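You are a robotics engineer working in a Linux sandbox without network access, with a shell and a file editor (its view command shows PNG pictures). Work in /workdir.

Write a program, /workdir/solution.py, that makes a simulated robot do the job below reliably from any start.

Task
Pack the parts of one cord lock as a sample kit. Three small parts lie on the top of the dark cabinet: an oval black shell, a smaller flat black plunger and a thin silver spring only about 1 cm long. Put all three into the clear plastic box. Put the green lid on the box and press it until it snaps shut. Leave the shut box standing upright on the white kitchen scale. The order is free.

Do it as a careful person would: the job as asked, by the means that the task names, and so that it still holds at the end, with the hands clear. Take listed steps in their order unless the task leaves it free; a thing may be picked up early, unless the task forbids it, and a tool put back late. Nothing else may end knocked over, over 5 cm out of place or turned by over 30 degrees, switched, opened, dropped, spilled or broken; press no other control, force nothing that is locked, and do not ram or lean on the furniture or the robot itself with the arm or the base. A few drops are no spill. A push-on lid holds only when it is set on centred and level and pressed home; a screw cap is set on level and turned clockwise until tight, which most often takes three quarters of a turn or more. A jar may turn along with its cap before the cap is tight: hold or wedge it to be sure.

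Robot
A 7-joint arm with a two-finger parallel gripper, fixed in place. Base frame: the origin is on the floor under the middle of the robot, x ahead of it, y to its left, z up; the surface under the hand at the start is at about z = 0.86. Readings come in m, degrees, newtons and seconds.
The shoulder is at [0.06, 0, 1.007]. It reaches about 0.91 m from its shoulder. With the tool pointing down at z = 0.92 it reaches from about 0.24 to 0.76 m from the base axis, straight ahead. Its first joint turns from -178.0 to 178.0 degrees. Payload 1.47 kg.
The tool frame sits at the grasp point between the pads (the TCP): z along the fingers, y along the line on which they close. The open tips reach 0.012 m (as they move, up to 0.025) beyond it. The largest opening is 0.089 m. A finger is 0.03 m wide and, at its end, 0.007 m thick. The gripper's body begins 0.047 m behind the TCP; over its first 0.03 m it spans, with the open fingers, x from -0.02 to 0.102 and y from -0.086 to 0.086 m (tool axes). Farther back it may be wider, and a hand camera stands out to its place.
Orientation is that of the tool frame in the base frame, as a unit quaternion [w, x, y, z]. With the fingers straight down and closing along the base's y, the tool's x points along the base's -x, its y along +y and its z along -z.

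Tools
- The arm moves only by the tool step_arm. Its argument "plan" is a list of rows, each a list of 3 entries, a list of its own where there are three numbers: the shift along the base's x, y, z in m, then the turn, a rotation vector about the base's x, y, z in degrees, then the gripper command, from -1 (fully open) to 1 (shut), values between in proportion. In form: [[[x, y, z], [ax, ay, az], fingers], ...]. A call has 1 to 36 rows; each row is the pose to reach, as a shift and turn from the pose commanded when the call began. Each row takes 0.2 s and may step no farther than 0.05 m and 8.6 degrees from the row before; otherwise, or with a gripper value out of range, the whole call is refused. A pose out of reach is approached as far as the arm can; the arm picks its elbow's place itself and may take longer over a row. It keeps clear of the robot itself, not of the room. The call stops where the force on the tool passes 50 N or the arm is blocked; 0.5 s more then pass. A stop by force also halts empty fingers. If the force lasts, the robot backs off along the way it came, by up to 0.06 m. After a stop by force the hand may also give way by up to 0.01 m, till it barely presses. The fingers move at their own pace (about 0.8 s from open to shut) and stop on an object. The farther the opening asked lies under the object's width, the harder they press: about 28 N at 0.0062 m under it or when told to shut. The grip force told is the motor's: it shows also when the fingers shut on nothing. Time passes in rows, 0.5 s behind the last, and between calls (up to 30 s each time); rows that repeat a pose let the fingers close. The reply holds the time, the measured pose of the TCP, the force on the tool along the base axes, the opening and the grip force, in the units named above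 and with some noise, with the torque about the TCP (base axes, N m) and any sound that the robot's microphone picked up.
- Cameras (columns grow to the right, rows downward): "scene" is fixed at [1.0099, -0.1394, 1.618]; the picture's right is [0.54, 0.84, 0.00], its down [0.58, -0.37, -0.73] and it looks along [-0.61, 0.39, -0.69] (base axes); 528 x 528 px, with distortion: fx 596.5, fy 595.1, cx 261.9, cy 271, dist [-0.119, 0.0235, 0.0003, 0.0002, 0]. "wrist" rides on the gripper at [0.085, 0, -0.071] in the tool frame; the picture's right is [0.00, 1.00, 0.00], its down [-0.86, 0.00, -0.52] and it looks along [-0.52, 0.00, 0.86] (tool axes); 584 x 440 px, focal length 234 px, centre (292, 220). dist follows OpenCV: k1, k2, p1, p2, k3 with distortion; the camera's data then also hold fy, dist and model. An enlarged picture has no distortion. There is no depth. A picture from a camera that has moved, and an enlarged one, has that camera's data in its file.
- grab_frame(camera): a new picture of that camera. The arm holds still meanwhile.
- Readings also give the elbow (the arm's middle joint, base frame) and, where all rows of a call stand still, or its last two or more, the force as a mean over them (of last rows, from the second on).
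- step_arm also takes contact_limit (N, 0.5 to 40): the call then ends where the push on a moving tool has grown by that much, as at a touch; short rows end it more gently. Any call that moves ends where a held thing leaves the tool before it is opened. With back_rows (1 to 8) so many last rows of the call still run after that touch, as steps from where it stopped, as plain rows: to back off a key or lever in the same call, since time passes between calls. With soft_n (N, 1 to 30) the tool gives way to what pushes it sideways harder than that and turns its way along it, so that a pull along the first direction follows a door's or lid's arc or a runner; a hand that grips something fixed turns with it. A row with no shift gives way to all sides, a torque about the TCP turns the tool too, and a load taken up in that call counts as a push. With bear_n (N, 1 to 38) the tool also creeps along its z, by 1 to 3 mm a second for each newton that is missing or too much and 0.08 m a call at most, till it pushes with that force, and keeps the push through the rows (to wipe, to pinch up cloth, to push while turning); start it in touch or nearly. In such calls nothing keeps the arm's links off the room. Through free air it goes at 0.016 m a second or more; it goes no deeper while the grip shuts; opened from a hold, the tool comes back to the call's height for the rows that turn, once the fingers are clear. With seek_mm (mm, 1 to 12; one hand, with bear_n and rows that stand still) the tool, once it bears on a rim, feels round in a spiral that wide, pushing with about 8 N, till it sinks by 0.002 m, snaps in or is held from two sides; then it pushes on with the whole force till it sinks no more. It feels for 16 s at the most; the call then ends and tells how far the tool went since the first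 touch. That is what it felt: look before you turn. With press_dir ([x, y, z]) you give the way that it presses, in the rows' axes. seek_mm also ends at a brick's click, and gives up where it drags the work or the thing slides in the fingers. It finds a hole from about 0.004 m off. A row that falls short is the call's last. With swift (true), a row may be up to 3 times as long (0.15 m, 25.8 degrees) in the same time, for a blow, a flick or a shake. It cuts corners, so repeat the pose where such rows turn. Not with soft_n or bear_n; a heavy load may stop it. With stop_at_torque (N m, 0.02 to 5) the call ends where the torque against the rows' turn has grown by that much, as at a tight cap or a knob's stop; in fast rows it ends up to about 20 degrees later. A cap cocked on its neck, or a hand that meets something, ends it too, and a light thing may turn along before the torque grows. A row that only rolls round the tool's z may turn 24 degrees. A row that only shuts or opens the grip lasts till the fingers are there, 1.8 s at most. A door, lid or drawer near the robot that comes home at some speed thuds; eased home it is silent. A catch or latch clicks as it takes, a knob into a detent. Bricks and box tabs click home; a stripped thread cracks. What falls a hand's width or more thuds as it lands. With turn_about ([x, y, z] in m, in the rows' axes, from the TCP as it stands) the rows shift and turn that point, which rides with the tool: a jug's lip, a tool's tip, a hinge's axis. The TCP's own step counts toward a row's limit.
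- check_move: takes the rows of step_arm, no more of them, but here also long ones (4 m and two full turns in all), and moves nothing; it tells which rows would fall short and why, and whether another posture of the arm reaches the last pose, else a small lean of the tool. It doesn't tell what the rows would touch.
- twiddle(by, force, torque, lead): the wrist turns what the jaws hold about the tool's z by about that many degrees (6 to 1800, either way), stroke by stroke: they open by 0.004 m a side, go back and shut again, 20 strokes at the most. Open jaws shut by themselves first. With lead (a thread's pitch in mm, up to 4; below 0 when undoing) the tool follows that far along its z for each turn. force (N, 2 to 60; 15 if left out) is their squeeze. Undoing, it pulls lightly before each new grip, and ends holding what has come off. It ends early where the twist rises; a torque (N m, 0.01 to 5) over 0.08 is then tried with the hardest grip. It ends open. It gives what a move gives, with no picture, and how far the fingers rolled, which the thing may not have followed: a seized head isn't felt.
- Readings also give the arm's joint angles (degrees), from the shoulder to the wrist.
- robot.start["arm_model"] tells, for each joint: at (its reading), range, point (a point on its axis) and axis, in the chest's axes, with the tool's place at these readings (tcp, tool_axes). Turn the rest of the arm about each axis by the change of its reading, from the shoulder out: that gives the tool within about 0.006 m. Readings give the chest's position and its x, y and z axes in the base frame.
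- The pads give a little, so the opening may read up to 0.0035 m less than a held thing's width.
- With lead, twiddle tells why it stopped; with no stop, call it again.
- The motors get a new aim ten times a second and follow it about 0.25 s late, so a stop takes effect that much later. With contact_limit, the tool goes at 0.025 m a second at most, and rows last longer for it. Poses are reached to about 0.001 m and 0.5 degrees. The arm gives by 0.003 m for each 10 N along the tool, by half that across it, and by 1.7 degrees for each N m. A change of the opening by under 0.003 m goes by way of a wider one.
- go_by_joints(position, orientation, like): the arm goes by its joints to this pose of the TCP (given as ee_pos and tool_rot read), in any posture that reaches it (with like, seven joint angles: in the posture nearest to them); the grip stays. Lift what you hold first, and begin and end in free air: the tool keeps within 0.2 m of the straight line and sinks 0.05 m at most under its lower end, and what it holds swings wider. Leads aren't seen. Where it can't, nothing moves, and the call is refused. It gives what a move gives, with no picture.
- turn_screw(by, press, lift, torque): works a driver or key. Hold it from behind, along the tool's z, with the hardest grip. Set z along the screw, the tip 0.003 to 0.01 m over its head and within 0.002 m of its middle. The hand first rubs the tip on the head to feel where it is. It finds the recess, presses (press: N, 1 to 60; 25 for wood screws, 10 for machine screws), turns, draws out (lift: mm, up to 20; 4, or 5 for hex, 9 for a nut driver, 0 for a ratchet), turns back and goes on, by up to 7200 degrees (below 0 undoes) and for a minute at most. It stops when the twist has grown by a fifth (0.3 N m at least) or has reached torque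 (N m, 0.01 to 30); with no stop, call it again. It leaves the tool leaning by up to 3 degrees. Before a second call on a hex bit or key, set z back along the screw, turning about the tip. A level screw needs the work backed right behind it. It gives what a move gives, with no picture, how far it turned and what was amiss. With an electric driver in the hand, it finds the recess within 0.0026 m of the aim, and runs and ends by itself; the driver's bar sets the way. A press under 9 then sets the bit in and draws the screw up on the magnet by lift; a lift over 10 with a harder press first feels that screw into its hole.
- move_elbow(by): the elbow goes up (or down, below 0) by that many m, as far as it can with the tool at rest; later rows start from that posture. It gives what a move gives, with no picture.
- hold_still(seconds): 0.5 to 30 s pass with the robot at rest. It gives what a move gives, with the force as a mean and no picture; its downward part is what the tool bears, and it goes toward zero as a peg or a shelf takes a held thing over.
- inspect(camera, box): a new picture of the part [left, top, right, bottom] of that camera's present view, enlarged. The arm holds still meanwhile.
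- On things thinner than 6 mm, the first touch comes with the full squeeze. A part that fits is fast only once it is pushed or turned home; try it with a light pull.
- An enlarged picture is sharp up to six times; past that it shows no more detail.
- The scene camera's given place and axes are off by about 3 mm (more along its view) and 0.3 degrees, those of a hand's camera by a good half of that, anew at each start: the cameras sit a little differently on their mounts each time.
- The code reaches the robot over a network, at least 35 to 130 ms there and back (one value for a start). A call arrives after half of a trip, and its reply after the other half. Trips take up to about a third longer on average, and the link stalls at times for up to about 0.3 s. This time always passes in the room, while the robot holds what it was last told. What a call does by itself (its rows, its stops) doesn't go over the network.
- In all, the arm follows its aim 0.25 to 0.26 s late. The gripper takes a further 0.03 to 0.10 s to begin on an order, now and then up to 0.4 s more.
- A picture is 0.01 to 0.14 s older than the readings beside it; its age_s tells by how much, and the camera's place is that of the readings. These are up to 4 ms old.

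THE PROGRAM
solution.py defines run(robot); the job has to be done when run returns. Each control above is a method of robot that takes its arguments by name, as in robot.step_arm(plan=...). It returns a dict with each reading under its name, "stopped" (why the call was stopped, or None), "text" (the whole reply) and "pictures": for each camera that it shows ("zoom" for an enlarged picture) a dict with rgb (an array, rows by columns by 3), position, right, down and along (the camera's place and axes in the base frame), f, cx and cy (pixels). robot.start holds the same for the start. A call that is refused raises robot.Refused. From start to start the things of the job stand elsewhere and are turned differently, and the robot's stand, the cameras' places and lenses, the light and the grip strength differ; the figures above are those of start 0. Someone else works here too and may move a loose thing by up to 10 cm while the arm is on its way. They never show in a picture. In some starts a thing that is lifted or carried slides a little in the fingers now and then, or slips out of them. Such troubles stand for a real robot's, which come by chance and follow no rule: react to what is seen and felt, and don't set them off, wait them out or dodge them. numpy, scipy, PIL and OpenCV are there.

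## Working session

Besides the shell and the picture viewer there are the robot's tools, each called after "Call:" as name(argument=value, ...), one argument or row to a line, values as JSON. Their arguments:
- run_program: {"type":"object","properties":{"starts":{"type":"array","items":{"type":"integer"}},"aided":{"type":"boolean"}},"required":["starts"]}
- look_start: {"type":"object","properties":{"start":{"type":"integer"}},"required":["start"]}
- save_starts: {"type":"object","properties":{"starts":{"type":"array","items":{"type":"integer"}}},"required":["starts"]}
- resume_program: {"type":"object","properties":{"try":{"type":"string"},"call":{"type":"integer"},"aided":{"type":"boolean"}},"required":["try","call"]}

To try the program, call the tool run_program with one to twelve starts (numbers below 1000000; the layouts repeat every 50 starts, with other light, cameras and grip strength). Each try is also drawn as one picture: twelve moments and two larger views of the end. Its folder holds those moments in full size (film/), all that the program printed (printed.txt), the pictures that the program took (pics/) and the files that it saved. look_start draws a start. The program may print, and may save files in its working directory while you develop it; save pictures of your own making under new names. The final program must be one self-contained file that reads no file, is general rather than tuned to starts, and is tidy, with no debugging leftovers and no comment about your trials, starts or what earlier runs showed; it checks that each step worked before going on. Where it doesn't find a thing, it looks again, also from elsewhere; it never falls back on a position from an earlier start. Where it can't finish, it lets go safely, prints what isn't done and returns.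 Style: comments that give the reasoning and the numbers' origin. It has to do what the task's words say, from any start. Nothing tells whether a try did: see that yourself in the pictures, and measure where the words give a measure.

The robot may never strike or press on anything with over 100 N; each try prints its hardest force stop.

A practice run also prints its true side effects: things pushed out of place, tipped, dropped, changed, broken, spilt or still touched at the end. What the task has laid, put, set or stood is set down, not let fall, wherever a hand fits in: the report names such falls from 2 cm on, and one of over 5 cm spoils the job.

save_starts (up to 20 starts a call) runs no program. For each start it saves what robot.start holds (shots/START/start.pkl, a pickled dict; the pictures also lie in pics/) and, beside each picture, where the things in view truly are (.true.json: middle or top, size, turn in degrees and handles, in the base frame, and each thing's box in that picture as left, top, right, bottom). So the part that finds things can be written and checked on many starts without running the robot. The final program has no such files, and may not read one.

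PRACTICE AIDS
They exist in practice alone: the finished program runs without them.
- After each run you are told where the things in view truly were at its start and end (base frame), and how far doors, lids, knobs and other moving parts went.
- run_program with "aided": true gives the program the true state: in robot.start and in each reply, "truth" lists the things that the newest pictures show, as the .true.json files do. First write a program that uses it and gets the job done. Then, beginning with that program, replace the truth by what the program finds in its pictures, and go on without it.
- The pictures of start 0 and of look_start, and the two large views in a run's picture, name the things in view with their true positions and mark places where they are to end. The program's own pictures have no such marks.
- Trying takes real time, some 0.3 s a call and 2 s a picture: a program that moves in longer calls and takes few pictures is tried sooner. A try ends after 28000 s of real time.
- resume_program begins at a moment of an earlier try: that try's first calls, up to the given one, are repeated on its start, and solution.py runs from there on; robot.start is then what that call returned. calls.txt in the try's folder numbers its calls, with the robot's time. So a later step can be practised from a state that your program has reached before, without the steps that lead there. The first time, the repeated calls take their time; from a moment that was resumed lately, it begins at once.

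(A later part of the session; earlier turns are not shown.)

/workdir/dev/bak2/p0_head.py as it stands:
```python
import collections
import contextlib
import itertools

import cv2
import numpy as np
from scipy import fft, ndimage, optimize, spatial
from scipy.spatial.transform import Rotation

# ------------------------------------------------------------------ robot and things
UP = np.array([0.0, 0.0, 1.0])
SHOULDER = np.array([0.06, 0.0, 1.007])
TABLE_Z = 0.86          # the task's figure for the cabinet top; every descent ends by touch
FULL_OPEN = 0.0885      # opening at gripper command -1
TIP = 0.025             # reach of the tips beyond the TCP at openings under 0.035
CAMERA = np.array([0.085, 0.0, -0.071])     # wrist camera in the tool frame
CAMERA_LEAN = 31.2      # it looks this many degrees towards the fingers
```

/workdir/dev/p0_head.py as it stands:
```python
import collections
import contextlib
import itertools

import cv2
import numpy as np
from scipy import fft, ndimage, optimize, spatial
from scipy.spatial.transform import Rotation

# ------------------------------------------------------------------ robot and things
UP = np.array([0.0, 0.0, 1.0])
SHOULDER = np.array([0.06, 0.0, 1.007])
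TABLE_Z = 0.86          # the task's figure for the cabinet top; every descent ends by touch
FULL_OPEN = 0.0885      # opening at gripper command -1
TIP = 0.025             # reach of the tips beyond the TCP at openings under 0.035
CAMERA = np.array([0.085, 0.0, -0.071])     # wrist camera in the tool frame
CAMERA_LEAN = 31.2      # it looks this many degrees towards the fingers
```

View /workdir/dev/m.png

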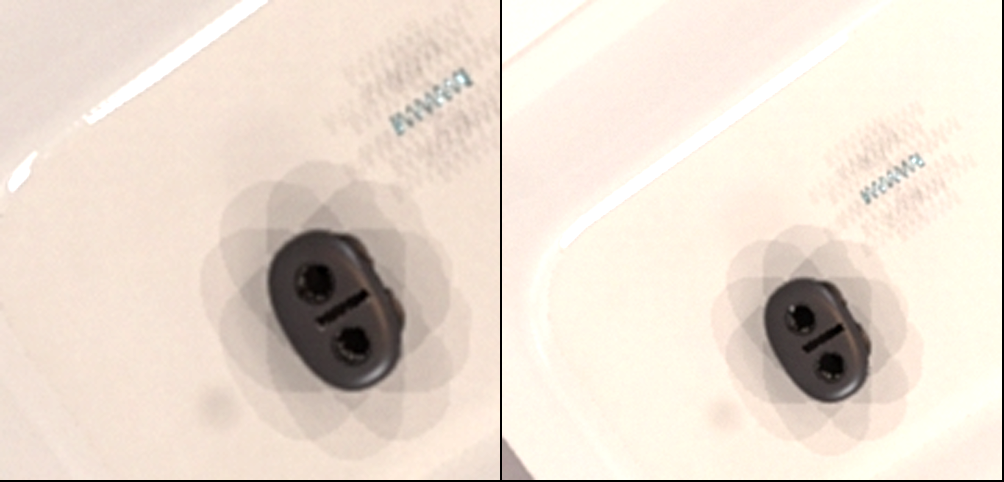

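```bash
cd /workdir/dev && wc -l p*.py && cat build.sh && cat p6_job.py
```

```text
   17 p0_head.py
  102 p1_geom.py
  219 p2_vision.py
   73 p3_parts.py
  131 p4_arm.py
  389 p5_room.py
  541 p6_job.py
 1472 total
cd /workdir/dev; cat p0_head.py p1_geom.py p2_vision.py p3_parts.py p4_arm.py p5_room.py p6_job.py > ../solution.py
[ "$1" = final ] || cat tail.py "$@" >> ../solution.py
python -c "import ast;ast.parse(open('/workdir/solution.py').read())"


# ------------------------------------------------------------------ the job
class RimGrip:
    """A pinch from above on a long side, or an end, of the box or lid. `side` tells on which side of the tool's y
    the thing lies, `depth` how far down the tips go, `offset` how far the hand is from the middle of that side,
    and `out` how far from the thing's middle."""
    SIDE, END, TAB = 0.042, 0.078, 0.084

    def __init__(self, side, depth, pitch, offset, out=SIDE):
        self.side, self.depth, self.pitch, self.offset, self.out = side, depth, pitch, offset, out
        self.at_end = out > self.SIDE

    @staticmethod
    def for_box(side, pitch, offset):
        """Even the upper corner of the 30 mm wide tips goes 21 mm down the wall."""
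        return RimGrip(side, 0.021 + 0.015 * np.tan(np.radians(abs(pitch))), pitch, offset)

    @staticmethod
    def for_lid(side, pitch=0.0, offset=0.0, out=SIDE):
        """The lower corner of the tips stands in the lid's recess, 1 mm below its outline."""
        return RimGrip(side, 0.001 - 0.015 * np.tan(np.radians(abs(pitch))), pitch, offset, out)

    def pose(self, thing, flip, roll=0.0):
        turn = flip + 90 * self.at_end
        heading = facing(thing.heading + turn, thing.centre)
        place = complex(self.offset, self.side * self.out) * np.exp(1j * np.radians(turn))
        rim = thing.world(place.real, place.imag)
        lean = -np.degrees(np.arcsin([thing.up @ unit(heading), thing.up @ unit(heading - 90)]))
        pose = Pose(rim, heading, self.pitch + lean[0], self.side * roll + lean[1])
        return pose.shifted((self.depth - TIP) * pose.R[:, 2])


def corners(thing, height):
    """Points all over the top and the foot of a thing."""
    top = thing.grid(0.05)
    return np.vstack([top, top - thing.up * height])


def strain(pose):
    return abs(pose.heading - azimuth(pose.p))


class Job:
    SAG = 6.0       # degrees by which the box hangs when held by one tapered wall
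    SLOTS = {"shell": -0.025, "spring": 0.0, "plunger": 0.025}      # along the box; leaves room for the fingers

    def __init__(self, robot):
        self.arm = Arm(robot)
        self.room = Room(self.arm)
        self.way_back = None        # the pose that puts the held thing back on the cabinet
        self.lid_loose = False      # whether the lid may have been left on top of something
        self.lid_upturned = False
        self.tried = []             # all grips so far
        self.handled = set()        # parts that have been in the fingers
        self.released = set()       # parts let go of on the box's floor
        self.goes = dict.fromkeys(PARTS, 6)     # left for each part while the box stands on the cabinet
        self.packed = set()
        self.on_scale = False
        self.lid_lifts = 3          # tries left to look under the lid

    # -------------------------------------------------------------- taking and leaving
    def cheapest(self, name, choices):
        """Choices are (cost, grip pose, ...). A grip much like an earlier one costs more, so that a second try differs."""
        if not choices:
            raise Mishap(f"the {name} is out of reach")

        def cost(choice):
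            return choice[0] + 25 * sum(flat_distance(old.p, choice[1].p) < 0.015
                                        and np.linalg.norm(old.turn_to(choice[1])) < 20 for old in self.tried)

        return min(choices, key=cost)[1:]

    def holds(self, name):
        """The lid's rim reads 12 mm, its skirt 3 mm, the box's rim 7 mm, the parts 10 to 23 mm, and empty fingers 0."""
        if not 0.0015 < self.arm.width < 0.03:
            raise Mishap(f"the fingers do not hold the {name}")

    def release(self, opening, rise):
        self.arm.grip(opening)
        self.room.leave()
        self.arm.rise(rise)

    def let_go(self):
        """After a mishap: put back whatever is still held, and lift the hand clear."""
        arm, room = self.arm, self.room
        if room.held is not None:
            with contextlib.suppress(Mishap):
                self.holds("load")
                room.travel(self.way_back.shifted(UP * 0.02))
            with contextlib.suppress(Mishap):       # down by touch, also if the way back was barred
                self.holds("load")
                foot = arm.pose.world(room.load)[:, 2].min()
                arm.feel(arm.pose.shifted(UP * (TABLE_Z - foot)), slow=0.025, beyond=DROOP + 0.012)
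        room.leave()
        with contextlib.suppress(Mishap):
            arm.grip(min(arm.width + 0.01, FULL_OPEN))
        with contextlib.suppress(Mishap):
            arm.rise(max(1.0 - arm.pose.p[2], 0.01))

    # -------------------------------------------------------------- the box
    def box_goal(self):
        """Crosswise on the front half of the pan, where the hand has room from the wall.
        It is shifted and turned towards the robot only if the lid could not be put on otherwise."""
        pan = self.room.pan
        options = [Frame(pan.world(x, y) + UP * BOX_RIM, pan.heading + turn, BOX.length, BOX.width)
                   for turn in (0, 8, -8, 15, -15) for x in (0, 0.012, -0.012) for y in (-0.02, -0.027, -0.034)]
        return next((goal for spare in (0.02, 0.015, 0.01, 0.005) for goal in options if self.lid_grips(goal, spare)),
                    options[0])

    def box_grips(self, box, goal):
        """The box is taken by a wall, near the middle: farther along, its weight slowly twists it in the fingers."""
        choices = []
        for side, flip, end, pitch, offset in itertools.product(
                (1, -1), (0, 180), (0, 180), range(-10, 46, 5), (0, 0.01, -0.01, 0.02, -0.02)):
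            grip = RimGrip.for_box(side, pitch, offset)
            place = grip.pose(goal, end, self.SAG)
            if not self.room.allows(place.shifted(UP * 0.03)):
                continue
            for roll in np.arange(self.SAG, 37, 5):
                pick = grip.pose(box, flip, roll)
                if self.room.allows(pick.shifted(UP * 0.015)):
                    cost = abs(pitch) + 2 * roll + 1500 * abs(offset) + 0.1 * (strain(pick) + strain(place))
                    choices.append((cost, pick, place, grip.pose(box, flip, self.SAG)))
                    break
        return choices

    def packing_place(self, box, parts):
        """Where the box is best filled, or None: near the parts but not in the hand's way, and with bare
        wood all round, from which a part that slips can be picked up again. 0.11 m of that is plenty."""
        room, spots = self.room, np.array([part.centre for part in parts])
        hands = [np.array([pose.world(hull(opening)) for _, pose, opening in self.pinches(part, ["box"])]) for part in parts]

        def worth(place):
            width = min(room.elbow_room(place), place.beyond(spots).min() + 0.03, 0.11) + 0.03 * (place is box)
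            way = np.linalg.norm(spots - place.centre, axis=1).mean() + flat_distance(place.centre, box.centre)
            return width - 0.05 * way if width > 0.055 else -1.0

        def serves(place, count):
            spare = 0.004 if place is box else 0.02     # a new place has more, or the box would be moved again
            hindered = any((place.covers(hand, spare) & (hand[..., 2] < place.highest + 0.01)).any(axis=1).all()
                           for hand in hands[:count] if len(hand))
            return (not hindered and all(self.slot(place, kind, 0.006 + spare) for kind in PARTS)
                    and (place is box or self.box_grips(box, place)))

        places = [box] + [box.moved(middle + UP * BOX_RIM, room.cabinet.heading + turn)
                          for middle in room.cabinet.grid(0.025) for turn in range(0, 180, 30)]
        places = sorted((place for place in places if worth(place) > -1.0), key=worth, reverse=True)
        # Failing a place for all the parts, one for the first will do.
        return next((place for count in (len(parts), 1) for place in places if serves(place, count)), None)

    def move_box(self, box, goal):
        arm, room = self.arm, self.room
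        pick, place, level = self.cheapest("box", self.box_grips(box, goal))
        arm.opening = 0.035
        room.travel(pick.shifted(-0.055 * pick.R[:, 2]))
        room.check_unmoved(BOX, arm.picture())
        self.tried.append(pick)
        if arm.run(steps(arm.pose, [pick], 0.005), contact_limit=3):
            raise Mishap("the fingers met something above the box")
        arm.grip(0.0)
        self.holds("box")
        room.take("box", level, corners(box, BOX_RIM + DROOP))
        self.way_back = pick
        arm.rise(0.015)
        room.travel(place.shifted(UP * (DROOP + 0.015)), wary=True)
        self.holds("box")
        # If one end lands first, 6 N turn the box level in the fingers. The next look tells how it stands.
        arm.feel(place, slow=0.025, beyond=0.008, force=6)
        self.release(0.03, 0.04)

    # -------------------------------------------------------------- the parts
    def contents(self, box):
        floor = box.centre - UP * (BOX_RIM - BOX_FLOOR - 0.003)
        view = self.room.look(floor, 0.22, 0.075)
        parts = [part for part in find_parts(view, floor, 0.1, on_wood=False) if box.covers(part.centre, -0.012)]
        return {kind for part in parts for kind in (("shell", "plunger") if part.double else (part.kind,))}

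    def part_grips(self, part, skews, ignore=()):
        """Free poses with the fingertips on the cabinet either side of the part, each with its cost and opening.
        `skews` gives the cost of each angle to a grip across it. A pitched hand stands on one corner
        of each tip, so it grips near that corner."""
        room, choices, ignore = self.room, [], [part.kind, *ignore]
        ground = at_height(part.centre, TABLE_Z)
        leans = [(0, slide) for slide in (0, 0.006, -0.006, 0.01, -0.01)]
        leans += [(pitch, -np.sign(pitch) * min(0.004 + 0.0005 * abs(pitch), 0.0125))
                  for pitch in (6, 12, 18, 24, 30, 36, 42, -6, -12)]
        for flip, sign, skew, spare, (pitch, slide) in itertools.product((0, 180), (1, -1), skews, (0.016, 0.009), leans):
            opening = unit(skew) @ (part.width, part.length, 0) + spare
            pose = Pose(ground, facing(part.heading + flip + sign * skew, ground), pitch)
            pose = pose.shifted(-pose.R @ [slide, 0, TIP])
            pose = pose.shifted(UP * (TABLE_Z - pose.world(hull(opening))[:, 2].min()))
            if room.allows(pose.shifted(UP * 0.012)) and room.fits(pose, opening, 0.001, ignore):
                cost = (skews[skew] + pitch ** 2 / 20 + abs(pitch) + 0.05 * strain(pose) - 1000 * spare + 500 * abs(slide)
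                        + sum(20 for margin in (0.004, 0.008) if not room.fits(pose, opening, margin, ignore)))
                choices.append((cost, pose, opening))
        return choices

    def pinches(self, part, ignore=()):
        """The spring must be taken squarely by its ends: the pads ride over its 3 mm of round, or shoot it away."""
        skews = {90: 0, 83: 15} if part.kind == "spring" else {0: 0, 15: 16, 30: 30, 50: 40, 90: 24}
        return self.part_grips(part, skews, ignore)

    def straddle(self, part, pose, opening):
        self.arm.opening = opening
        self.room.travel(pose.shifted(UP * 0.045))
        self.tried.append(pose)
        if abs(self.arm.feel(pose)) > 0.0025:
            raise Mishap(f"the fingers did not come down beside the {part.kind}")

    def slide_out(self, part):
        """Where there is no room to grip a part, cage it loosely between the fingers and slide it into the open."""
        arm, room, choices = self.arm, self.room, []
        for (cost, pose, opening), way in itertools.product(self.part_grips(part, {0: 0, 20: 0, 40: 5, 60: 15}), (1, -1)):
            for length in np.arange(0.02, 0.2, 0.02):
                shift = way * length * pose.R[:, 1]
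                end = pose.shifted(shift)
                if not (room.allows(end.shifted(UP * 0.012)) and room.fits(end, part.width + 0.003, 0.001, [part.kind])):
                    break
                if room.in_the_open(part.centre + shift):
                    choices.append((cost + 200 * length, pose, opening, shift))
                    break
        pose, opening, shift = self.cheapest(part.kind, choices)
        self.straddle(part, pose, opening)
        arm.grip(part.width + 0.003)
        if arm.run(steps(arm.pose, [arm.pose.shifted(shift + UP * 0.0003)] * 3, 0.005), contact_limit=5):
            raise Mishap(f"the {part.kind} could not be slid out")
        room.things[part.kind] = part.moved(part.centre + shift, pose.heading)
        arm.rise(0.04)

    def slot(self, box, kind, spare=0.01):
        """The pose that has the held part on the box's floor, or None. Only along the box is there room for the knuckles."""
        floor = box.world(np.sign(box.along @ self.room.cabinet.along) * self.SLOTS[kind]) - UP * (BOX_RIM - BOX_FLOOR)
        heading = azimuth(floor) + wrap(box.heading + 90 - azimuth(floor), 180)
        for pitch in (8, 12, 16, 20):
            pose = Pose(floor, heading, pitch)
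            pose = pose.shifted(-pose.R @ [-0.004, 0, TIP] + UP * 0.011 * np.sin(np.radians(pitch)))
            if self.room.allows(pose.shifted(UP * 0.075), spare=spare):
                return pose
        return None

    def pack(self, part):
        arm, room, kind = self.arm, self.room, part.kind
        slot = self.slot(room.things["box"], kind)
        if slot is None:
            raise Mishap("the inside of the box is out of reach")
        choices = self.pinches(part)
        if not choices:
            self.slide_out(part)
            return
        pick, opening = self.cheapest(kind, choices)
        self.straddle(part, pick, opening)
        arm.grip(0.0)
        self.holds(kind)
        room.take(kind, arm.pose, corners(part, 0.003))
        self.way_back = pick
        self.handled.add(kind)
        arm.rise(0.012)
        room.travel(slot.shifted(UP * 0.075))
        room.check_unmoved(BOX, arm.picture())
        self.holds(kind)
        if abs(arm.feel(slot, slow=0.017, beyond=0.012)) > 0.017:       # the shell may stand there, 15 mm high on edge
            raise Mishap(f"the {kind} did not come down on the box's floor")
        self.release(arm.width + 0.007, 0.075)
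        self.released.add(kind)
        self.goes[kind] = 0

    # -------------------------------------------------------------- the lid
    def lid_grips(self, box, spare=0.003, grips=(RimGrip.for_lid(1), RimGrip.for_lid(-1))):
        """The ways in which the hand can hold the lid over this box, and push it from the same side."""
        ways = []
        for grip, end in itertools.product(grips, (0, 180)):
            pose = grip.pose(box.raised(LID_SEAT + 0.026), end)
            if all(self.room.allows(pose.shifted(-grip.side * back * pose.R[:, 1]), spare=spare) for back in (0, 0.023)):
                ways.append((grip, end))
        return ways

    def lid_choices(self, lid, box, ways):
        choices = []
        for (grip, end), flip, roll in itertools.product(ways, (0, 180), range(0, 26, 5)):
            pick = grip.pose(lid, flip, roll)
            if self.room.allows(pick.shifted(UP * 0.02), spare=0.005):
                tight = not self.room.fits(pick, 0.03, 0.005, ["lid"])
                cost = (200 * tight + 4 * roll + 4 * abs(grip.pitch) + 1500 * abs(grip.offset) + 50 * grip.at_end
                        + 0.2 * (strain(pick) + strain(grip.pose(box, end))))
                choices.append((cost, pick, grip, flip, roll, end))
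        return choices

    def take_lid(self, lid, grip, flip, roll, depth=LID_RIM):
        """Pinch the raised rim. It stands only 4 mm over the recess, so the inner finger first touches down in that.
        In a lid that has fallen upside down the floor lies 17 mm lower, and the fingers get the thin skirt."""
        arm, room = self.arm, self.room
        pick, was_shut = grip.pose(lid, flip, roll), arm.snapped
        arm.opening = 0.03
        room.travel(pick.shifted(UP * 0.04))
        room.check_unmoved(LID, arm.picture())
        self.tried.append(pick)
        if not -0.03 < arm.feel(pick, slow=0.012, beyond=0.03) < 0.012:
            raise Mishap("the inner finger did not come down on the lid")
        # If it drags on that floor, or meets the rim before the outer finger does, the lid rocks on its tabs
        # and ducks away. The small move inwards also frees the joints, which would swallow a bare rise of 0.7 mm.
        arm.move([arm.pose.shifted(UP * (0.0007 + 0.00016 * roll) + 0.003 * grip.side * pick.R[:, 1])])
        arm.grip(0.0)
        self.holds("lid")
        if arm.snapped and not was_shut:
            raise Mishap("the lid has snapped shut at the touch")
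        room.take("lid", grip.pose(lid, flip), corners(lid, depth))
        self.way_back, self.lid_loose, self.lid_upturned = pick, True, arm.width < 0.0055
        arm.rise(0.012)

    def move_lid(self, lid, goal):
        """Carry the lid and set it down by touch. If it lies level on the box, that may come along.
        No fine aim is needed here, so the hand may also pitch, and take it off the middle or by an end."""
        arm = self.arm
        depth = BOX_RIM + LID_SEAT if lid.tilt < 6 and lid.centre[2] > TABLE_Z + BOX_RIM else LID_RIM
        grips = [RimGrip.for_lid(side, pitch, *where) for side in (1, -1) for pitch in (0, 12, -12, 24, -24)
                 for where in ((0.0,), (0.03,), (-0.03,), (0.0, RimGrip.END))]
        ways = self.lid_grips(goal.raised(-LID_SEAT), grips=grips)
        _, grip, flip, roll, end = self.cheapest("lid", self.lid_choices(lid, goal, ways))
        self.take_lid(lid, grip, flip, roll, depth)
        place, above = grip.pose(goal, end), max(TABLE_Z + depth - goal.centre[2], 0.0) + 0.02
        self.room.travel(place.shifted(UP * above), wary=arm.snapped)
        self.holds("lid")
        height = arm.feel(place, slow=above, beyond=0.03)
        if height < -0.03:
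            raise Mishap("the lid did not come down")
        arm.snapped |= height > 0.035       # a lid that bears the box is shut
        self.release(0.024, 0.02)

    def lay_lid_aside(self, lid, ignore=("lid",)):
        """Lay it flat where it is easy to take, or to turn over. Its present place will do as long as it is ignored."""
        goal = next((place for place in self.room.free_places(lid, ignore)
                     if len(self.lid_grips(place, 0.02)) > 2 and (not self.lid_upturned or self.swings(place, 0.018))), None)
        if goal is None:
            raise Mishap("there is no room for the lid")
        self.move_lid(lid, goal)

    def swings(self, lid, spare=0.006):
        """Ways to take an upturned lid by a tab and swing it onto its long edge. The hand leans to the side, where
        the forearm's roll does the work, as far each way as keeps its body and camera 12 mm over the cabinet."""
        room, choices = self.room, []
        for side, flip in itertools.product((1, -1), (0, 180)):
            grip = RimGrip.for_lid(side, 60, 0.026, RimGrip.TAB)
            pick = grip.pose(lid, flip)
            ahead, skew = unit(pick.heading), abs(strain(pick) - 90)
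            end = Pose(at_height(pick.world([0, 0, TIP]), TABLE_Z + 0.04) - 0.015 * ahead, pick.heading, -50)
            end = end.shifted(-TIP * end.R[:, 2])
            if skew < 50 - 400 * spare and all(room.allows(pose, spare=spare) and room.fits(pose, 0.03, spare, ["lid"])
                                               for pose in (pick.shifted(-UP * 0.017), end, end.shifted(0.08 * ahead))):
                choices.append((skew, pick, grip, flip, end))
        return choices

    def turn_lid_over(self, lid):
        """On its edge the lid tips beyond 102 degrees. From 110 it sinks onto its tabs as the hand draws back."""
        arm = self.arm
        _, grip, flip, end = self.cheapest("lid", self.swings(lid))
        self.room.unwind()      # from that posture no joint nears its stop in the swing
        self.take_lid(lid, grip, flip, 0)
        if not self.lid_upturned:
            raise Mishap("the lid is not upside down after all")
        self.room.travel(end.shifted(UP * 0.02))
        self.holds("lid")
        arm.feel(end, slow=0.02, beyond=0.006)
        self.lid_upturned = False       # the next grip tells
        self.release(0.02, 0.002)
        arm.move([arm.pose.shifted(0.08 * unit(end.heading))], 0.005)

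    def fetch_lid(self, box):
        room = self.room
        lid = room.things.get("lid") or room.locate(LID)[0]
        choices = self.lid_choices(lid, box, self.lid_grips(box))
        if choices:
            # Box and lid in hand are measured with the hand turned the same way, so the camera's mounting error cancels.
            _, grip, _, _, end = self.cheapest("lid", choices)
            box, _ = room.locate(BOX, 0.25, grip.pose(box, end).heading)
            if not room.stands_on_pan(box):
                raise Mishap("the box has been moved")
        lid, _ = room.locate(LID)
        choices = self.lid_choices(lid, box, self.lid_grips(box))
        if not choices:
            self.lay_lid_aside(lid)
            return
        _, grip, flip, roll, end = self.cheapest("lid", choices)
        self.take_lid(lid, grip, flip, roll)
        if self.lid_upturned:
            raise Mishap("the lid lies upside down")
        self.put_lid(box, grip, end)

    def put_lid(self, box, grip, end):
        """The skirt clears the box's flange by 0.5 mm a side, less than the arm can aim. So the lid is laid
        on 2 mm towards the hand, where its near side sinks over the flange, and is then pushed home."""
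        arm, room = self.arm, self.room
        seat = grip.pose(box.raised(LID_SEAT), end)
        room.travel(seat.shifted(UP * 0.026))
        self.holds("lid")
        share, held = LID.refine(arm.picture(), room.carried())
        if share < 0.35:
            raise Mishap("the lid has shifted in the fingers")
        turned = Pose(seat.p, arm.measured.heading + wrap(box.heading - held.heading, 180))
        seat = turned.at(at_height(box.centre - turned.R @ arm.measured.local(held.centre), seat.p[2]))
        inward = grip.side * unit(box.heading + end - 90)
        # A tab that lands on an end of the box stops the lid 18 mm high; the skirt stops it 9 mm high.
        for along in (0.0, 0.0014, -0.0014, 0.0028, -0.0028, 0.0042, -0.0042):
            goal = seat.shifted(along * box.along - 0.002 * inward)
            arm.move([arm.pose.at(at_height(arm.pose.p, seat.p[2] + 0.024)), goal.shifted(UP * 0.024)], 0.003)
            height = arm.feel(goal, slow=0.024)
            self.holds("lid")
            if height < 0.015:
                break
        if not -0.004 < height < 0.015:
            raise Mishap("the lid did not go down over the box")
        self.release(0.022, 0.02 - height)
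        if height > 0.004:
            self.push_lid(box, inward)
        room.things["lid"] = held.moved(box.centre + UP * LID_SEAT, box.heading)
        self.press_lid(room.things["lid"])

    def push_lid(self, box, inward):
        """Push the near skirt with the back of the shut fingers (7 mm thick) until the far skirt drops
        off the flange. The last 3 mm, which cover all errors, just slide the box along."""
        arm = self.arm
        touch = arm.pose.at(box.centre - (LID.width / 2 + 0.007) * inward + UP * (TIP + 0.001))
        start = touch.shifted(-0.009 * inward)
        arm.opening = 0.0
        arm.move([start.at(at_height(start.p, arm.pose.p[2]))], 0.01)
        if arm.run(steps(arm.pose, [start], 0.004), contact_limit=2):
            raise Mishap("the lid does not lie where it was put")
        arm.run(steps(start, [touch.shifted(0.003 * inward)] * 3, 0.001), contact_limit=4)
        arm.move([start, start.shifted(UP * 0.025)], 0.006)

    def press_lid(self, lid):
        """Press the middle with shut fingers, first gently; 30 N is well within what a kitchen scale bears."""
        arm, room = self.arm, self.room
        headings = sorted(azimuth(lid.centre) + np.arange(-100, 101, 20), key=lambda h: abs(h - arm.pose.heading))
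        poses = [Pose(lid.centre, heading, pitch) for pitch in (0, 6, 12, 18) for heading in headings]
        poses = [pose.shifted(-pose.R @ [-0.015 * np.sign(pose.pitch), 0, TIP]) for pose in poses]
        pose = next((pose for pose in poses if room.allows(pose.shifted(UP * 0.02), 0.0)), None)
        if pose is None:
            raise Mishap("the lid is out of reach")
        arm.opening = 0.0
        room.travel(pose.shifted(UP * 0.02))
        for force in (12, 30):
            arm.feel(pose, beyond=0.02, force=force)
            arm.move([pose.shifted(UP * 0.012)], 0.005)
            if arm.snapped:
                return
        raise Mishap("the lid did not snap")

    # -------------------------------------------------------------- the order of work
    def fill_on_cabinet(self, box):
        """Do the next thing towards filling the box before it goes on the scale; False if nothing is left to do.
        Up there a part that slips would land on the pan or against the scale's side, out of the fingers' reach."""
        room = self.room
        for kind in PARTS:
            if self.goes[kind] and room.locate_part([kind]) is None:
                self.goes[kind] = 0     # the box may hide it, or hold it already
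        parts = sorted((room.things[kind] for kind in PARTS if self.goes[kind]),
                       key=lambda part: flat_distance(part.centre, SHOULDER))
        place = self.packing_place(box, parts) if parts else None
        if place is None:
            return False
        self.goes[parts[0].kind] -= 1
        if place is box:
            self.pack(parts[0])
        else:
            self.move_box(box, place)
        return True

    def step(self):
        """Look at the state of things and do what is next. True once all is done. The contents are
        checked on the scale, where they show against the white."""
        room = self.room
        if not room.surveyed:
            room.survey()
        if room.pan is None:
            room.measure_pan()
        if self.arm.snapped:
            room.things.pop("box", None)        # from now on the lid stands for both
            lid, view = room.locate(LID)
            room.check_scale(view)
            self.on_scale = room.stands_on_pan(lid.raised(-LID_SEAT))
            if not self.on_scale:
                self.move_lid(lid, self.box_goal().raised(LID_SEAT))
            return self.on_scale
        if self.lid_loose:
            lid, _ = room.locate(LID)
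            if lid.highest > TABLE_Z + LID_RIM + 0.01 or (self.lid_upturned and not self.swings(lid)):
                self.lay_lid_aside(lid)
            elif self.lid_upturned:
                self.turn_lid_over(lid)
            else:
                self.lid_loose = False
            return False
        box, view = room.locate(BOX, 0.27)
        if room.pan.covers(box.centre, 0.03):
            room.check_scale(view)
        self.on_scale = room.stands_on_pan(box)
        if not self.on_scale and self.fill_on_cabinet(box):
            return False
        if not self.on_scale or not self.lid_grips(box):
            self.move_box(box, self.box_goal())
            return False
        self.packed = self.contents(box)
        missing = [kind for kind in PARTS if kind not in self.packed]
        part = room.locate_part([*missing, *self.packed]) if missing else None      # two that touch pass for one shell
        if part is not None:
            self.pack(part)
        elif self.released.issuperset(missing):     # they were let go of in the box and lie nowhere else
            self.packed.update(missing)
            self.fetch_lid(box)
        elif self.lid_lifts:        # it stands on two tabs, so a part fits under it
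            self.lid_lifts -= 1
            self.lay_lid_aside(room.locate(LID)[0], ignore=())
            self.lid_lifts = 0
        elif self.handled.issuperset(missing):      # they can only have slipped into a corner of the box
            self.fetch_lid(box)
        else:
            raise Mishap("a part was not found")
        return False

    def left_to_do(self):
        left = [f"the {kind} was not seen in the box" for kind in PARTS if kind not in self.packed]
        return left + ["the lid is not shut"] * (not self.arm.snapped) + ["the box is not on the scale"] * (not self.on_scale)


def run(robot):
    job, mishaps = Job(robot), collections.Counter()
    for _ in range(45):     # seven steps do the job; the rest are for mishaps
        try:
            if job.step():
                break
        except Mishap as mishap:
            print(f"Going on from a fresh look, since {mishap}.")
            job.let_go()
            mishaps[str(mishap)] += 1
            if mishaps[str(mishap)] == 3:       # no chance any more: perhaps the room was seen wrongly
                job.room.surveyed = False
            elif mishaps[str(mishap)] == 7:
                break
    left = job.left_to_do()
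    print(f"Not done: {'; '.join(left)}." if left else "Done: the three parts are in the shut box, which stands on the scale.")
```

```bash
cd /workdir/dev && cat p5_room.py
```

```text
# ------------------------------------------------------------------ moving and looking in the room
SCALE_Z = TABLE_Z + 0.018       # top of the scale
CLUTTER_HEIGHT = 0.28            # other things are taken to be as tall as a large flask
BOX_RIM = 0.060                 # the box's outline above its foot
BOX_FLOOR = 0.003
DROOP = 0.02                    # by which an end of the box may sink if it turns in the fingers
LID_RIM = 0.024                 # the lid's outline above the feet of its two tabs
LID_SEAT = 0.0065               # and above the box's outline when it is on
TOPS = {"scale": [SCALE_Z - TABLE_Z], "box": [BOX_RIM], "lid": [LID_RIM, BOX_RIM + LID_SEAT]}      # above their ground
HEIGHTS = {"scale": [SCALE_Z], "box": [TABLE_Z + BOX_RIM, SCALE_Z + BOX_RIM],                       # where to look for them
           "lid": [TABLE_Z + LID_RIM, TABLE_Z + BOX_RIM + LID_SEAT, SCALE_Z + BOX_RIM + LID_SEAT]}


class Room:
    """What is known of the cabinet and the things on it, and how the hand gets about among them."""

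    def __init__(self, arm):
        self.arm = arm
        self.surveyed = False
        self.cabinet = None
        self.pan = None                 # the scale's weighing pan, with `across` pointing at the wall
        self.things = {}                # name: where it was last seen
        self.clutter = np.zeros((0, 3))     # points under whatever else stands on the cabinet
        self.no_parts = []              # spots that looked like a part from afar but were none
        self.held = None                # name of what the hand carries, that thing and the hand at the pick
        self.load = np.zeros((0, 3))    # its corners in the tool frame

    def take(self, name, pose, corners):
        self.held, self.load = (name, self.things.pop(name), pose), pose.local(corners)

    def carried(self):
        """Where the held thing is if it has kept its place in the fingers."""
        _, thing, pick = self.held
        pose = self.arm.measured
        return thing.moved(pose.world(pick.local(thing.centre)), thing.heading + pose.heading - pick.heading)

    def leave(self):
        if self.held is not None:
            self.things[self.held[0]] = self.carried()
        self.held, self.load = None, np.zeros((0, 3))

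    def past_wall(self, points):
        if self.cabinet is None:
            return -np.inf
        return self.cabinet.local(points)[1].max() - self.cabinet.width / 2 + 0.012      # the edge is known to 8 mm

    def near_clutter(self, points, margin):
        if not len(self.clutter):
            return np.zeros(len(points), bool)
        return spatial.distance.cdist(points[:, :2], self.clutter[::3, :2]).min(axis=1) < margin

    def headroom(self, points, margin, ignore=()):
        """Least height of the points over the cabinet and the things on it, widened by the margin."""
        ground = TABLE_Z + CLUTTER_HEIGHT * self.near_clutter(points, min(margin, 0.025))
        for name, thing in self.things.items():
            if name not in ignore:      # tops lie up to 4 mm above the outlines
                ground = np.maximum(ground, thing.covers(points, margin) * (thing.highest + 0.004))
        return (points[:, 2] - ground).min()

    def fits(self, pose, opening, margin, ignore):
        """Whether the hand keeps that far from all things but the named ones."""
        return self.headroom(pose.world(hull(opening)), margin, ignore) > -0.001

    def allows(self, pose, opening=0.04, spare=0.01):
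        """In reach, with the wrist well off its stop (175 degrees) and the hand off the wall and the clutter."""
        if not in_reach(pose, spare) or abs(pose.heading - azimuth(pose.p)) > 140:
            return False
        points = pose.world(hull(opening))
        low = points[points[:, 2] < TABLE_Z + CLUTTER_HEIGHT + 0.015]
        return self.past_wall(points) < 0 and not self.near_clutter(low, 0.025).any()

    def detour(self, goal):
        """Two poses to pass with a load so that, should it slip, it lands on bare wood, away from the edges.
        It comes over the scale from one side, clear of the button, and has done its turning by then."""
        pose, load, scale = self.arm.pose, self.carried(), self.things["scale"]
        grasp = pose.local(load.centre)
        start, end = load.centre, goal.world(grasp)
        entries = [end]
        if scale.covers(end) and not scale.covers(start, 0.02):
            entries = self.pan.world(np.array([1, -1]) * (scale.width + load.length + 0.02) / 2, self.pan.local(end)[1])
        bends = np.vstack([start, self.cabinet.grid(0.03)])
        bends = bends[np.hypot(*(bends - SHOULDER).T[:2]) < max(flat_distance(p, SHOULDER) for p in (start, end)) + 0.02]

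        def cost(a, b):     # a risky metre counts nine
            way = np.linspace(a, b, 25)
            risky = ~self.cabinet.covers(way, -0.04 - 0.4 * load.length)
            for name in {"scale", "lid"} & self.things.keys():
                risky |= self.things[name].covers(way, 0.03 + 0.3 * load.length)
            return np.hypot(*(b - a).T[:2]) * (1 + 8 * risky.mean(axis=0))

        costs = np.array([cost(start[None], bends) + cost(entry[None], bends) + cost(entry, end) for entry in entries])
        side, best = np.unravel_index(costs.argmin(), costs.shape)
        bend, entry = bends[best], entries[side]
        share = flat_distance(start, bend) / (flat_distance(start, bend) + flat_distance(bend, entry) + 1e-9)
        return [turned.at(at_height(point - turned.R @ grasp, min(pose.p[2], goal.p[2])))
                for point, turned in ((bend, pose.blend(goal, share)), (entry, goal))]

    def bounded(self, pose, shape):
        """The nearest pose that is off the wall and in reach."""
        if self.cabinet is not None:
            pose = pose.shifted(-self.cabinet.across * max(self.past_wall(pose.world(shape)), 0.0))
        for _ in range(30):
            if in_reach(pose, 0.012):
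                break
            pose = pose.shifted(unit(azimuth(pose.p)) * np.copysign(0.004, 0.4 - flat_distance(pose.p, SHOULDER)))
        return pose

    def route(self, goal):
        """A way to the goal no higher than need be, so that nothing can fall far: 15 mm over whatever
        comes within 35 mm, which covers the corners that the arm cuts. Loads go at 0.1 m/s."""
        arm = self.arm
        shape = np.vstack([hull(max(arm.width, arm.opening)), self.load])
        stops, stride = ([goal], 0.035) if self.held is None else ([*self.detour(goal), goal], 0.02)
        path = [self.bounded(pose, shape) for pose in [arm.pose, *steps(arm.pose, stops, stride)]]
        z = np.array([pose.p[2] + max(0.015 - self.headroom(pose.world(shape), 0.035), 0.0) for pose in path])
        z = np.minimum(np.maximum.accumulate(z), np.maximum.accumulate(z[::-1])[::-1])      # no dips
        return [self.bounded(pose.at(at_height(pose.p, h)), shape) for pose, h in zip(path, z)] + [goal]

    def unwind(self):
        """When the upper arm passes the upright, the first and third joints may wind up against each other and
        near their stops. They are unwound where it is upright again, high over the cabinet, so that the hand
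        hardly swings. Both poses and the joint angles come from the arm model."""
        arm, direction = self.arm, azimuth(self.cabinet.centre)
        upright, ahead = (Pose(at_height(SHOULDER, z) + radius * unit(direction), direction)
                          for radius, z in ((0.433, 1.227), (0.507, 1.203)))
        arm.move(self.route(upright), 0.045)
        if arm.measured.p[2] > ahead.p[2]:
            arm.by_joints(ahead, [direction, 15, 0, 58, 0, 107, 0])

    def approach(self, goal, wary=False):
        """True if the hand got there. If wary, the load goes over the scale by touch: it takes 3 N to shift that."""
        arm = self.arm
        for _ in range(3):
            if self.held is None and self.cabinet is not None and (abs(arm.joints[[0, 2]]) > (140, 100)).any():
                self.unwind()
            path = self.route(goal)
            over = [wary and self.things["scale"].covers(pose.world(self.load), 0.03).any() for pose in path]
            free = max(1, [*over, True].index(True))
            arm.move(path[:free], 0.045)
            if free < len(path) and arm.run(steps(arm.pose, path[free:], 0.045), contact_limit=1.5):
                raise Mishap("the box met the scale")
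            if np.linalg.norm(arm.measured.p - goal.p) < 0.012:
                return True
            arm.mend_elbow()
        return False

    def travel(self, goal, wary=False):
        if not self.approach(goal, wary):
            raise Mishap("the arm fell short")

    def viewpoint(self, point, distance, heading=None):
        """A pose with the camera as straight above the point as may be. A pitch of 12 degrees puts
        the point in the middle of the part of the picture that the fingers leave free."""
        outward = azimuth(point)
        wanted = outward if heading is None else heading
        options = itertools.product(np.arange(-0.2, 0.6, 0.01), (0, 0.06, 0.12),
                                    {wanted, (wanted + outward) / 2, outward, outward - 45, outward + 45})
        for back, higher, heading in sorted(options, key=lambda o: abs(o[0]) + 1.5 * o[1] + 0.004 * abs(o[2] - wanted)):
            pitch, roll, _ = np.degrees(np.arctan2(back * unit(heading - outward), distance + higher))
            pose = Pose(point + UP * (distance + higher) - unit(outward) * back, heading, 12 + pitch, roll)
            pose = pose.shifted(-pose.R @ CAMERA)
            if self.allows(pose, FULL_OPEN):
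                return pose
        raise Mishap("there is no place to look from")

    def look(self, point, distance, radius, heading=None):
        self.approach(self.viewpoint(point, distance, heading))     # a picture from nearby does as well
        return self.arm.close_up(point, radius)

    def overview(self, direction, radius):
        """A wide picture from 0.5 m above the cabinet, with the camera looking straight down."""
        self.arm.opening = FULL_OPEN
        pose = Pose(at_height(SHOULDER, TABLE_Z + 0.5) + radius * unit(direction), direction, CAMERA_LEAN)
        self.approach(pose.shifted(-pose.R @ CAMERA))
        return self.arm.picture()

    def survey(self):
        """Find the cabinet, starting towards the wood in the first pictures, then note the large things."""
        start = {name: View(picture) for name, picture in self.arm.robot.start["pictures"].items()}
        direction = way_to_wood(start.values())
        for turn in (0, 25, -25, 60, -60, 100, -100):
            view = self.overview(direction + turn, 0.47)
            cabinet = find_cabinet([view])
            if cabinet is not None:
                break
        else:
            raise Mishap("the cabinet was not found")
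        self.cabinet, self.pan, self.no_parts = cabinet, None, []
        for outline in (SCALE, LID, BOX):
            frame = self.things.get(outline.name) or self.spot(outline, view)
            if frame is not None:
                self.things[outline.name] = frame
        views = [view] + [self.overview_of(along) for along in (0.3, -0.23)]
        self.cabinet = find_cabinet(views) or cabinet
        self.clutter = find_clutter(self.cabinet, views, start["scene"])
        for thing in self.things.values():
            self.explain(thing)
        self.surveyed = True

    def overview_of(self, along):
        middle = self.cabinet.world(along)
        return self.overview(azimuth(middle), np.clip(flat_distance(middle, SHOULDER), 0.42, 0.52))

    def explain(self, thing):
        """What lies under a known thing, or is hidden by it, is no clutter."""
        self.clutter = self.clutter[~thing.covers(self.clutter, 0.045)]

    def may_be(self, outline, points):
        """Whether the thing's outline could be centred there. The box is as high as what it stands on makes it."""
        free = self.cabinet.covers(points, 0.02)
        if outline is BOX and "scale" in self.things:
            scale = self.things["scale"]
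            free &= scale.covers(points, 0.06) if points[0, 0, 2] > HEIGHTS["box"][0] + 0.012 else ~scale.covers(points)
        return free

    def spot(self, outline, view, not_at=()):
        """The likeliest place of a large thing in a wide picture, or None."""
        def allowed(points):
            free = self.may_be(outline, points)
            for place in not_at:
                free &= np.linalg.norm(points - at_height(place, points[0, 0, 2]), axis=-1) > 0.04
            return free

        found = [outline.match(view, at_height(self.cabinet.centre, z), self.cabinet.length / 2, allowed)
                 for z in HEIGHTS[outline.name]]
        score, frame = max(found, key=lambda pair: pair[0])
        return frame if score > 0.45 else None

    def measure(self, outline, view, near):
        """The thing in a close picture, up to 0.12 m from `near`, and whether its outline fits well."""
        fits = []
        for z in HEIGHTS[outline.name]:
            score, frame = outline.match(view, at_height(near, z), 0.12, lambda points: self.may_be(outline, points))
            if score > 0.4:
                fits.append((*outline.refine(view, frame), frame))
        if not fits:
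            return None, False
        share, fitted, frame = max(fits, key=lambda fit: fit[0])
        # Blur puts the fitted height off by up to 7 mm, so the known height of the thing on its ground is preferred.
        ground = SCALE_Z if outline is not SCALE and self.things["scale"].covers(fitted.centre) else TABLE_Z
        z = ground + min(TOPS[outline.name], key=lambda top: abs(ground + top - fitted.centre[2]))
        higher = fitted.centre[2] - z
        if outline is LID and (share < 0.95 or higher > 0.006):     # it may lean on something
            tilted_share, tilted = max((outline.refine(view, fit[2], True) for fit in fits), key=lambda fit: fit[0])
            if tilted_share >= max(share, outline.share) and tilted.tilt > 3:
                return tilted, True
        if share < outline.share or abs(higher) > 0.025:
            return frame, False
        if not -0.012 < higher < (0.008 if outline is LID else 0.012) and outline is not SCALE:
            return fitted, True         # it lies on something
        ray = fitted.centre - view.position
        return fitted.moved(view.position + ray * (z - view.position[2]) / ray[2], fitted.heading), True

    def guesses(self, outline):
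        """Places worth a close look: where the thing was last seen, then what wide pictures from several
        places suggest. In those the clear box does not show on the white scale, so that is tried as well."""
        if outline.name in self.things:
            yield self.things[outline.name].centre
        if outline is BOX and "scale" in self.things:
            yield self.things["scale"].centre + UP * BOX_RIM
        tried = []
        for along in (0.0, -0.25, 0.25, 0.0):
            frame = self.spot(outline, self.overview_of(along), tried)
            if frame is not None:
                tried.append(frame.centre)
                yield frame.centre

    def locate(self, outline, distance=0.3, heading=None):
        """A large thing, measured from straight above it, and that picture."""
        for place in self.guesses(outline):
            for _ in range(3):      # follow it if it lies off the picture's middle
                view = self.look(place, distance, outline.length / 2 + 0.05, heading)
                frame, good = self.measure(outline, view, place)
                if good:
                    self.things[outline.name] = frame
                    self.explain(frame)
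                if frame is None or flat_distance(frame.centre, place) < 0.03:
                    break
                place = frame.centre
            if good:
                return frame, view
        raise Mishap(f"the {outline.name} was not found")

    def check_unmoved(self, outline, view):
        """Things can be moved while the arm is on its way, so they are checked at the last moment.
        The hand or the box hides up to half of the outline then."""
        last = self.things[outline.name]
        if outline.refine(view, last)[0] < 0.5:
            score, frame = outline.match(view, last.centre, 0.11, lambda points: self.may_be(outline, points))
            if score > 0.4 and flat_distance(frame.centre, last.centre) > 0.014:
                self.things[outline.name] = frame
                raise Mishap(f"the {outline.name} has been moved")

    def measure_pan(self):
        """The pan lies 0.018 m behind the scale's middle; display and button are on the side away from the wall."""
        scale, _ = self.locate(SCALE, 0.36)
        heading = scale.heading + (180 if scale.along @ self.cabinet.across < 0 else 0)
        self.pan = Frame(scale.centre + 0.018 * unit(heading), heading - 90, 0.146, 0.14)

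    def check_scale(self, view):
        pan, self.pan = self.pan, None      # it is measured anew if the check fails
        self.check_unmoved(SCALE, view)
        self.pan = pan

    def stands_on_pan(self, box):
        return self.pan.covers(box.centre, -0.027) and abs(box.centre[2] - SCALE_Z - BOX_RIM) < 0.01

    def in_the_open(self, point):
        """Whether the hand could stand there turned any way: its fingers need 35 mm, and its knuckles,
        which only the box is high enough to meet, 70 mm."""
        return self.cabinet.covers(point, -0.04) and not any(
            self.things[name].covers(point, margin)
            for name, margin in (("scale", 0.035), ("lid", 0.035), ("box", 0.07)) if name in self.things)

    def elbow_room(self, box):
        """The width of the bare wood round a box standing there. The lid can be moved away, so it counts less."""
        points = box.grid(0.03)
        gaps = [-self.cabinet.beyond(points).max(), self.things["scale"].beyond(points).min()]
        if "lid" in self.things:
            gaps.append(self.things["lid"].beyond(points).min() + 0.03)
        return min(*gaps, box.beyond(self.clutter).min(initial=1.0) - 0.02)

    def free_places(self, lid, ignore):
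        """Where on the cabinet the lid could lie, 45 mm clear of all things but the named ones.
        Places near it and far from both the wall and the front edge come first."""
        others = [thing for name, thing in self.things.items() if name not in ignore]
        middles = sorted(self.cabinet.grid(0.03), key=lambda middle: (
            flat_distance(middle, lid.centre) + 2 * max(abs(self.cabinet.local(middle)[1]) - 0.08, 0.0)))
        for middle, turn in itertools.product(middles, sorted(range(-75, 91, 15), key=abs)):
            place = lid.moved(middle + UP * LID_RIM, lid.heading + turn)
            points = place.grid(0.02)
            if (self.cabinet.covers(points, -0.02).all() and not self.near_clutter(points, 0.05).any()
                    and not any(thing.covers(points, 0.045).any() for thing in others)):
                yield place

    def on_wood(self, points, view):
        """Which points of the cabinet's top the picture shows bare, with 4 mm to spare."""
        bare = self.cabinet.covers(points, -0.005)
        for name in HEIGHTS.keys() & self.things.keys():
            thing = self.things[name]
            for z in np.linspace(TABLE_Z, thing.centre[2], 3):
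                ray = points - view.position
                bare &= ~thing.covers(view.position + ray * (z - view.position[2]) / ray[..., 2:], 0.004)
        return bare

    def parts_on_cabinet(self, view, around, half):
        parts = find_parts(view, at_height(around, TABLE_Z + 0.003), half, on_wood=True)
        return [part for part in parts
                if self.on_wood(part.centre, view) and not self.near_clutter(part.centre[None], 0.03)[0]]

    def locate_part(self, kinds):
        """One of these parts. Look closely where they were last seen; else go over the cabinet patch by patch,
        nearest first, and then once more from lower down. None if they are nowhere."""
        origin = next((self.things[kind].centre for kind in kinds if kind in self.things), at_height(SHOULDER, TABLE_Z))
        spots = self.cabinet.grid(0.02)
        spots = spots[(np.linalg.norm(spots - SHOULDER, axis=1) < 0.86) & ~self.near_clutter(spots, 0.08)]
        for distance, radius in ((0.42, 0.14), (0.32, 0.1)):
            left = spots
            while True:
                for kind in kinds:
                    if self.confirm_part(kind):
                        return self.things[kind]
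                if len(left) < 4:
                    break
                nearest = left[np.linalg.norm(left - origin, axis=1).argmin()]
                middle = left[np.linalg.norm(left - nearest, axis=1) < 1.1 * radius].mean(axis=0)
                view = self.look(middle, distance, radius)
                for part in self.parts_on_cabinet(view, middle, 1.8 * radius):
                    if all(flat_distance(part.centre, spot) > 0.012 for spot in self.no_parts):
                        self.things[part.kind] = part
                u, v = view.project(left)       # a part is only found whole, so 40 pixels of border don't count
                seen = (abs(u - view.width / 2) < view.width / 2 - 40) & (abs(v - view.height / 2) < view.height / 2 - 40)
                left = left[~seen & (np.linalg.norm(left - nearest, axis=1) > 0.03)]
        return None

    def confirm_part(self, kind):
        last = self.things.pop(kind, None)
        if last is None:
            return False
        view = self.look(at_height(last.centre, TABLE_Z), 0.2, 0.05)
        for part in sorted(self.parts_on_cabinet(view, last.centre, 0.08),
                           key=lambda part: -flat_distance(part.centre, last.centre)):
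            if part.kind != "spring" or has_coils(view, part):
                self.things[part.kind] = part
            else:
                self.no_parts.append(part.centre)
        return kind in self.things
```

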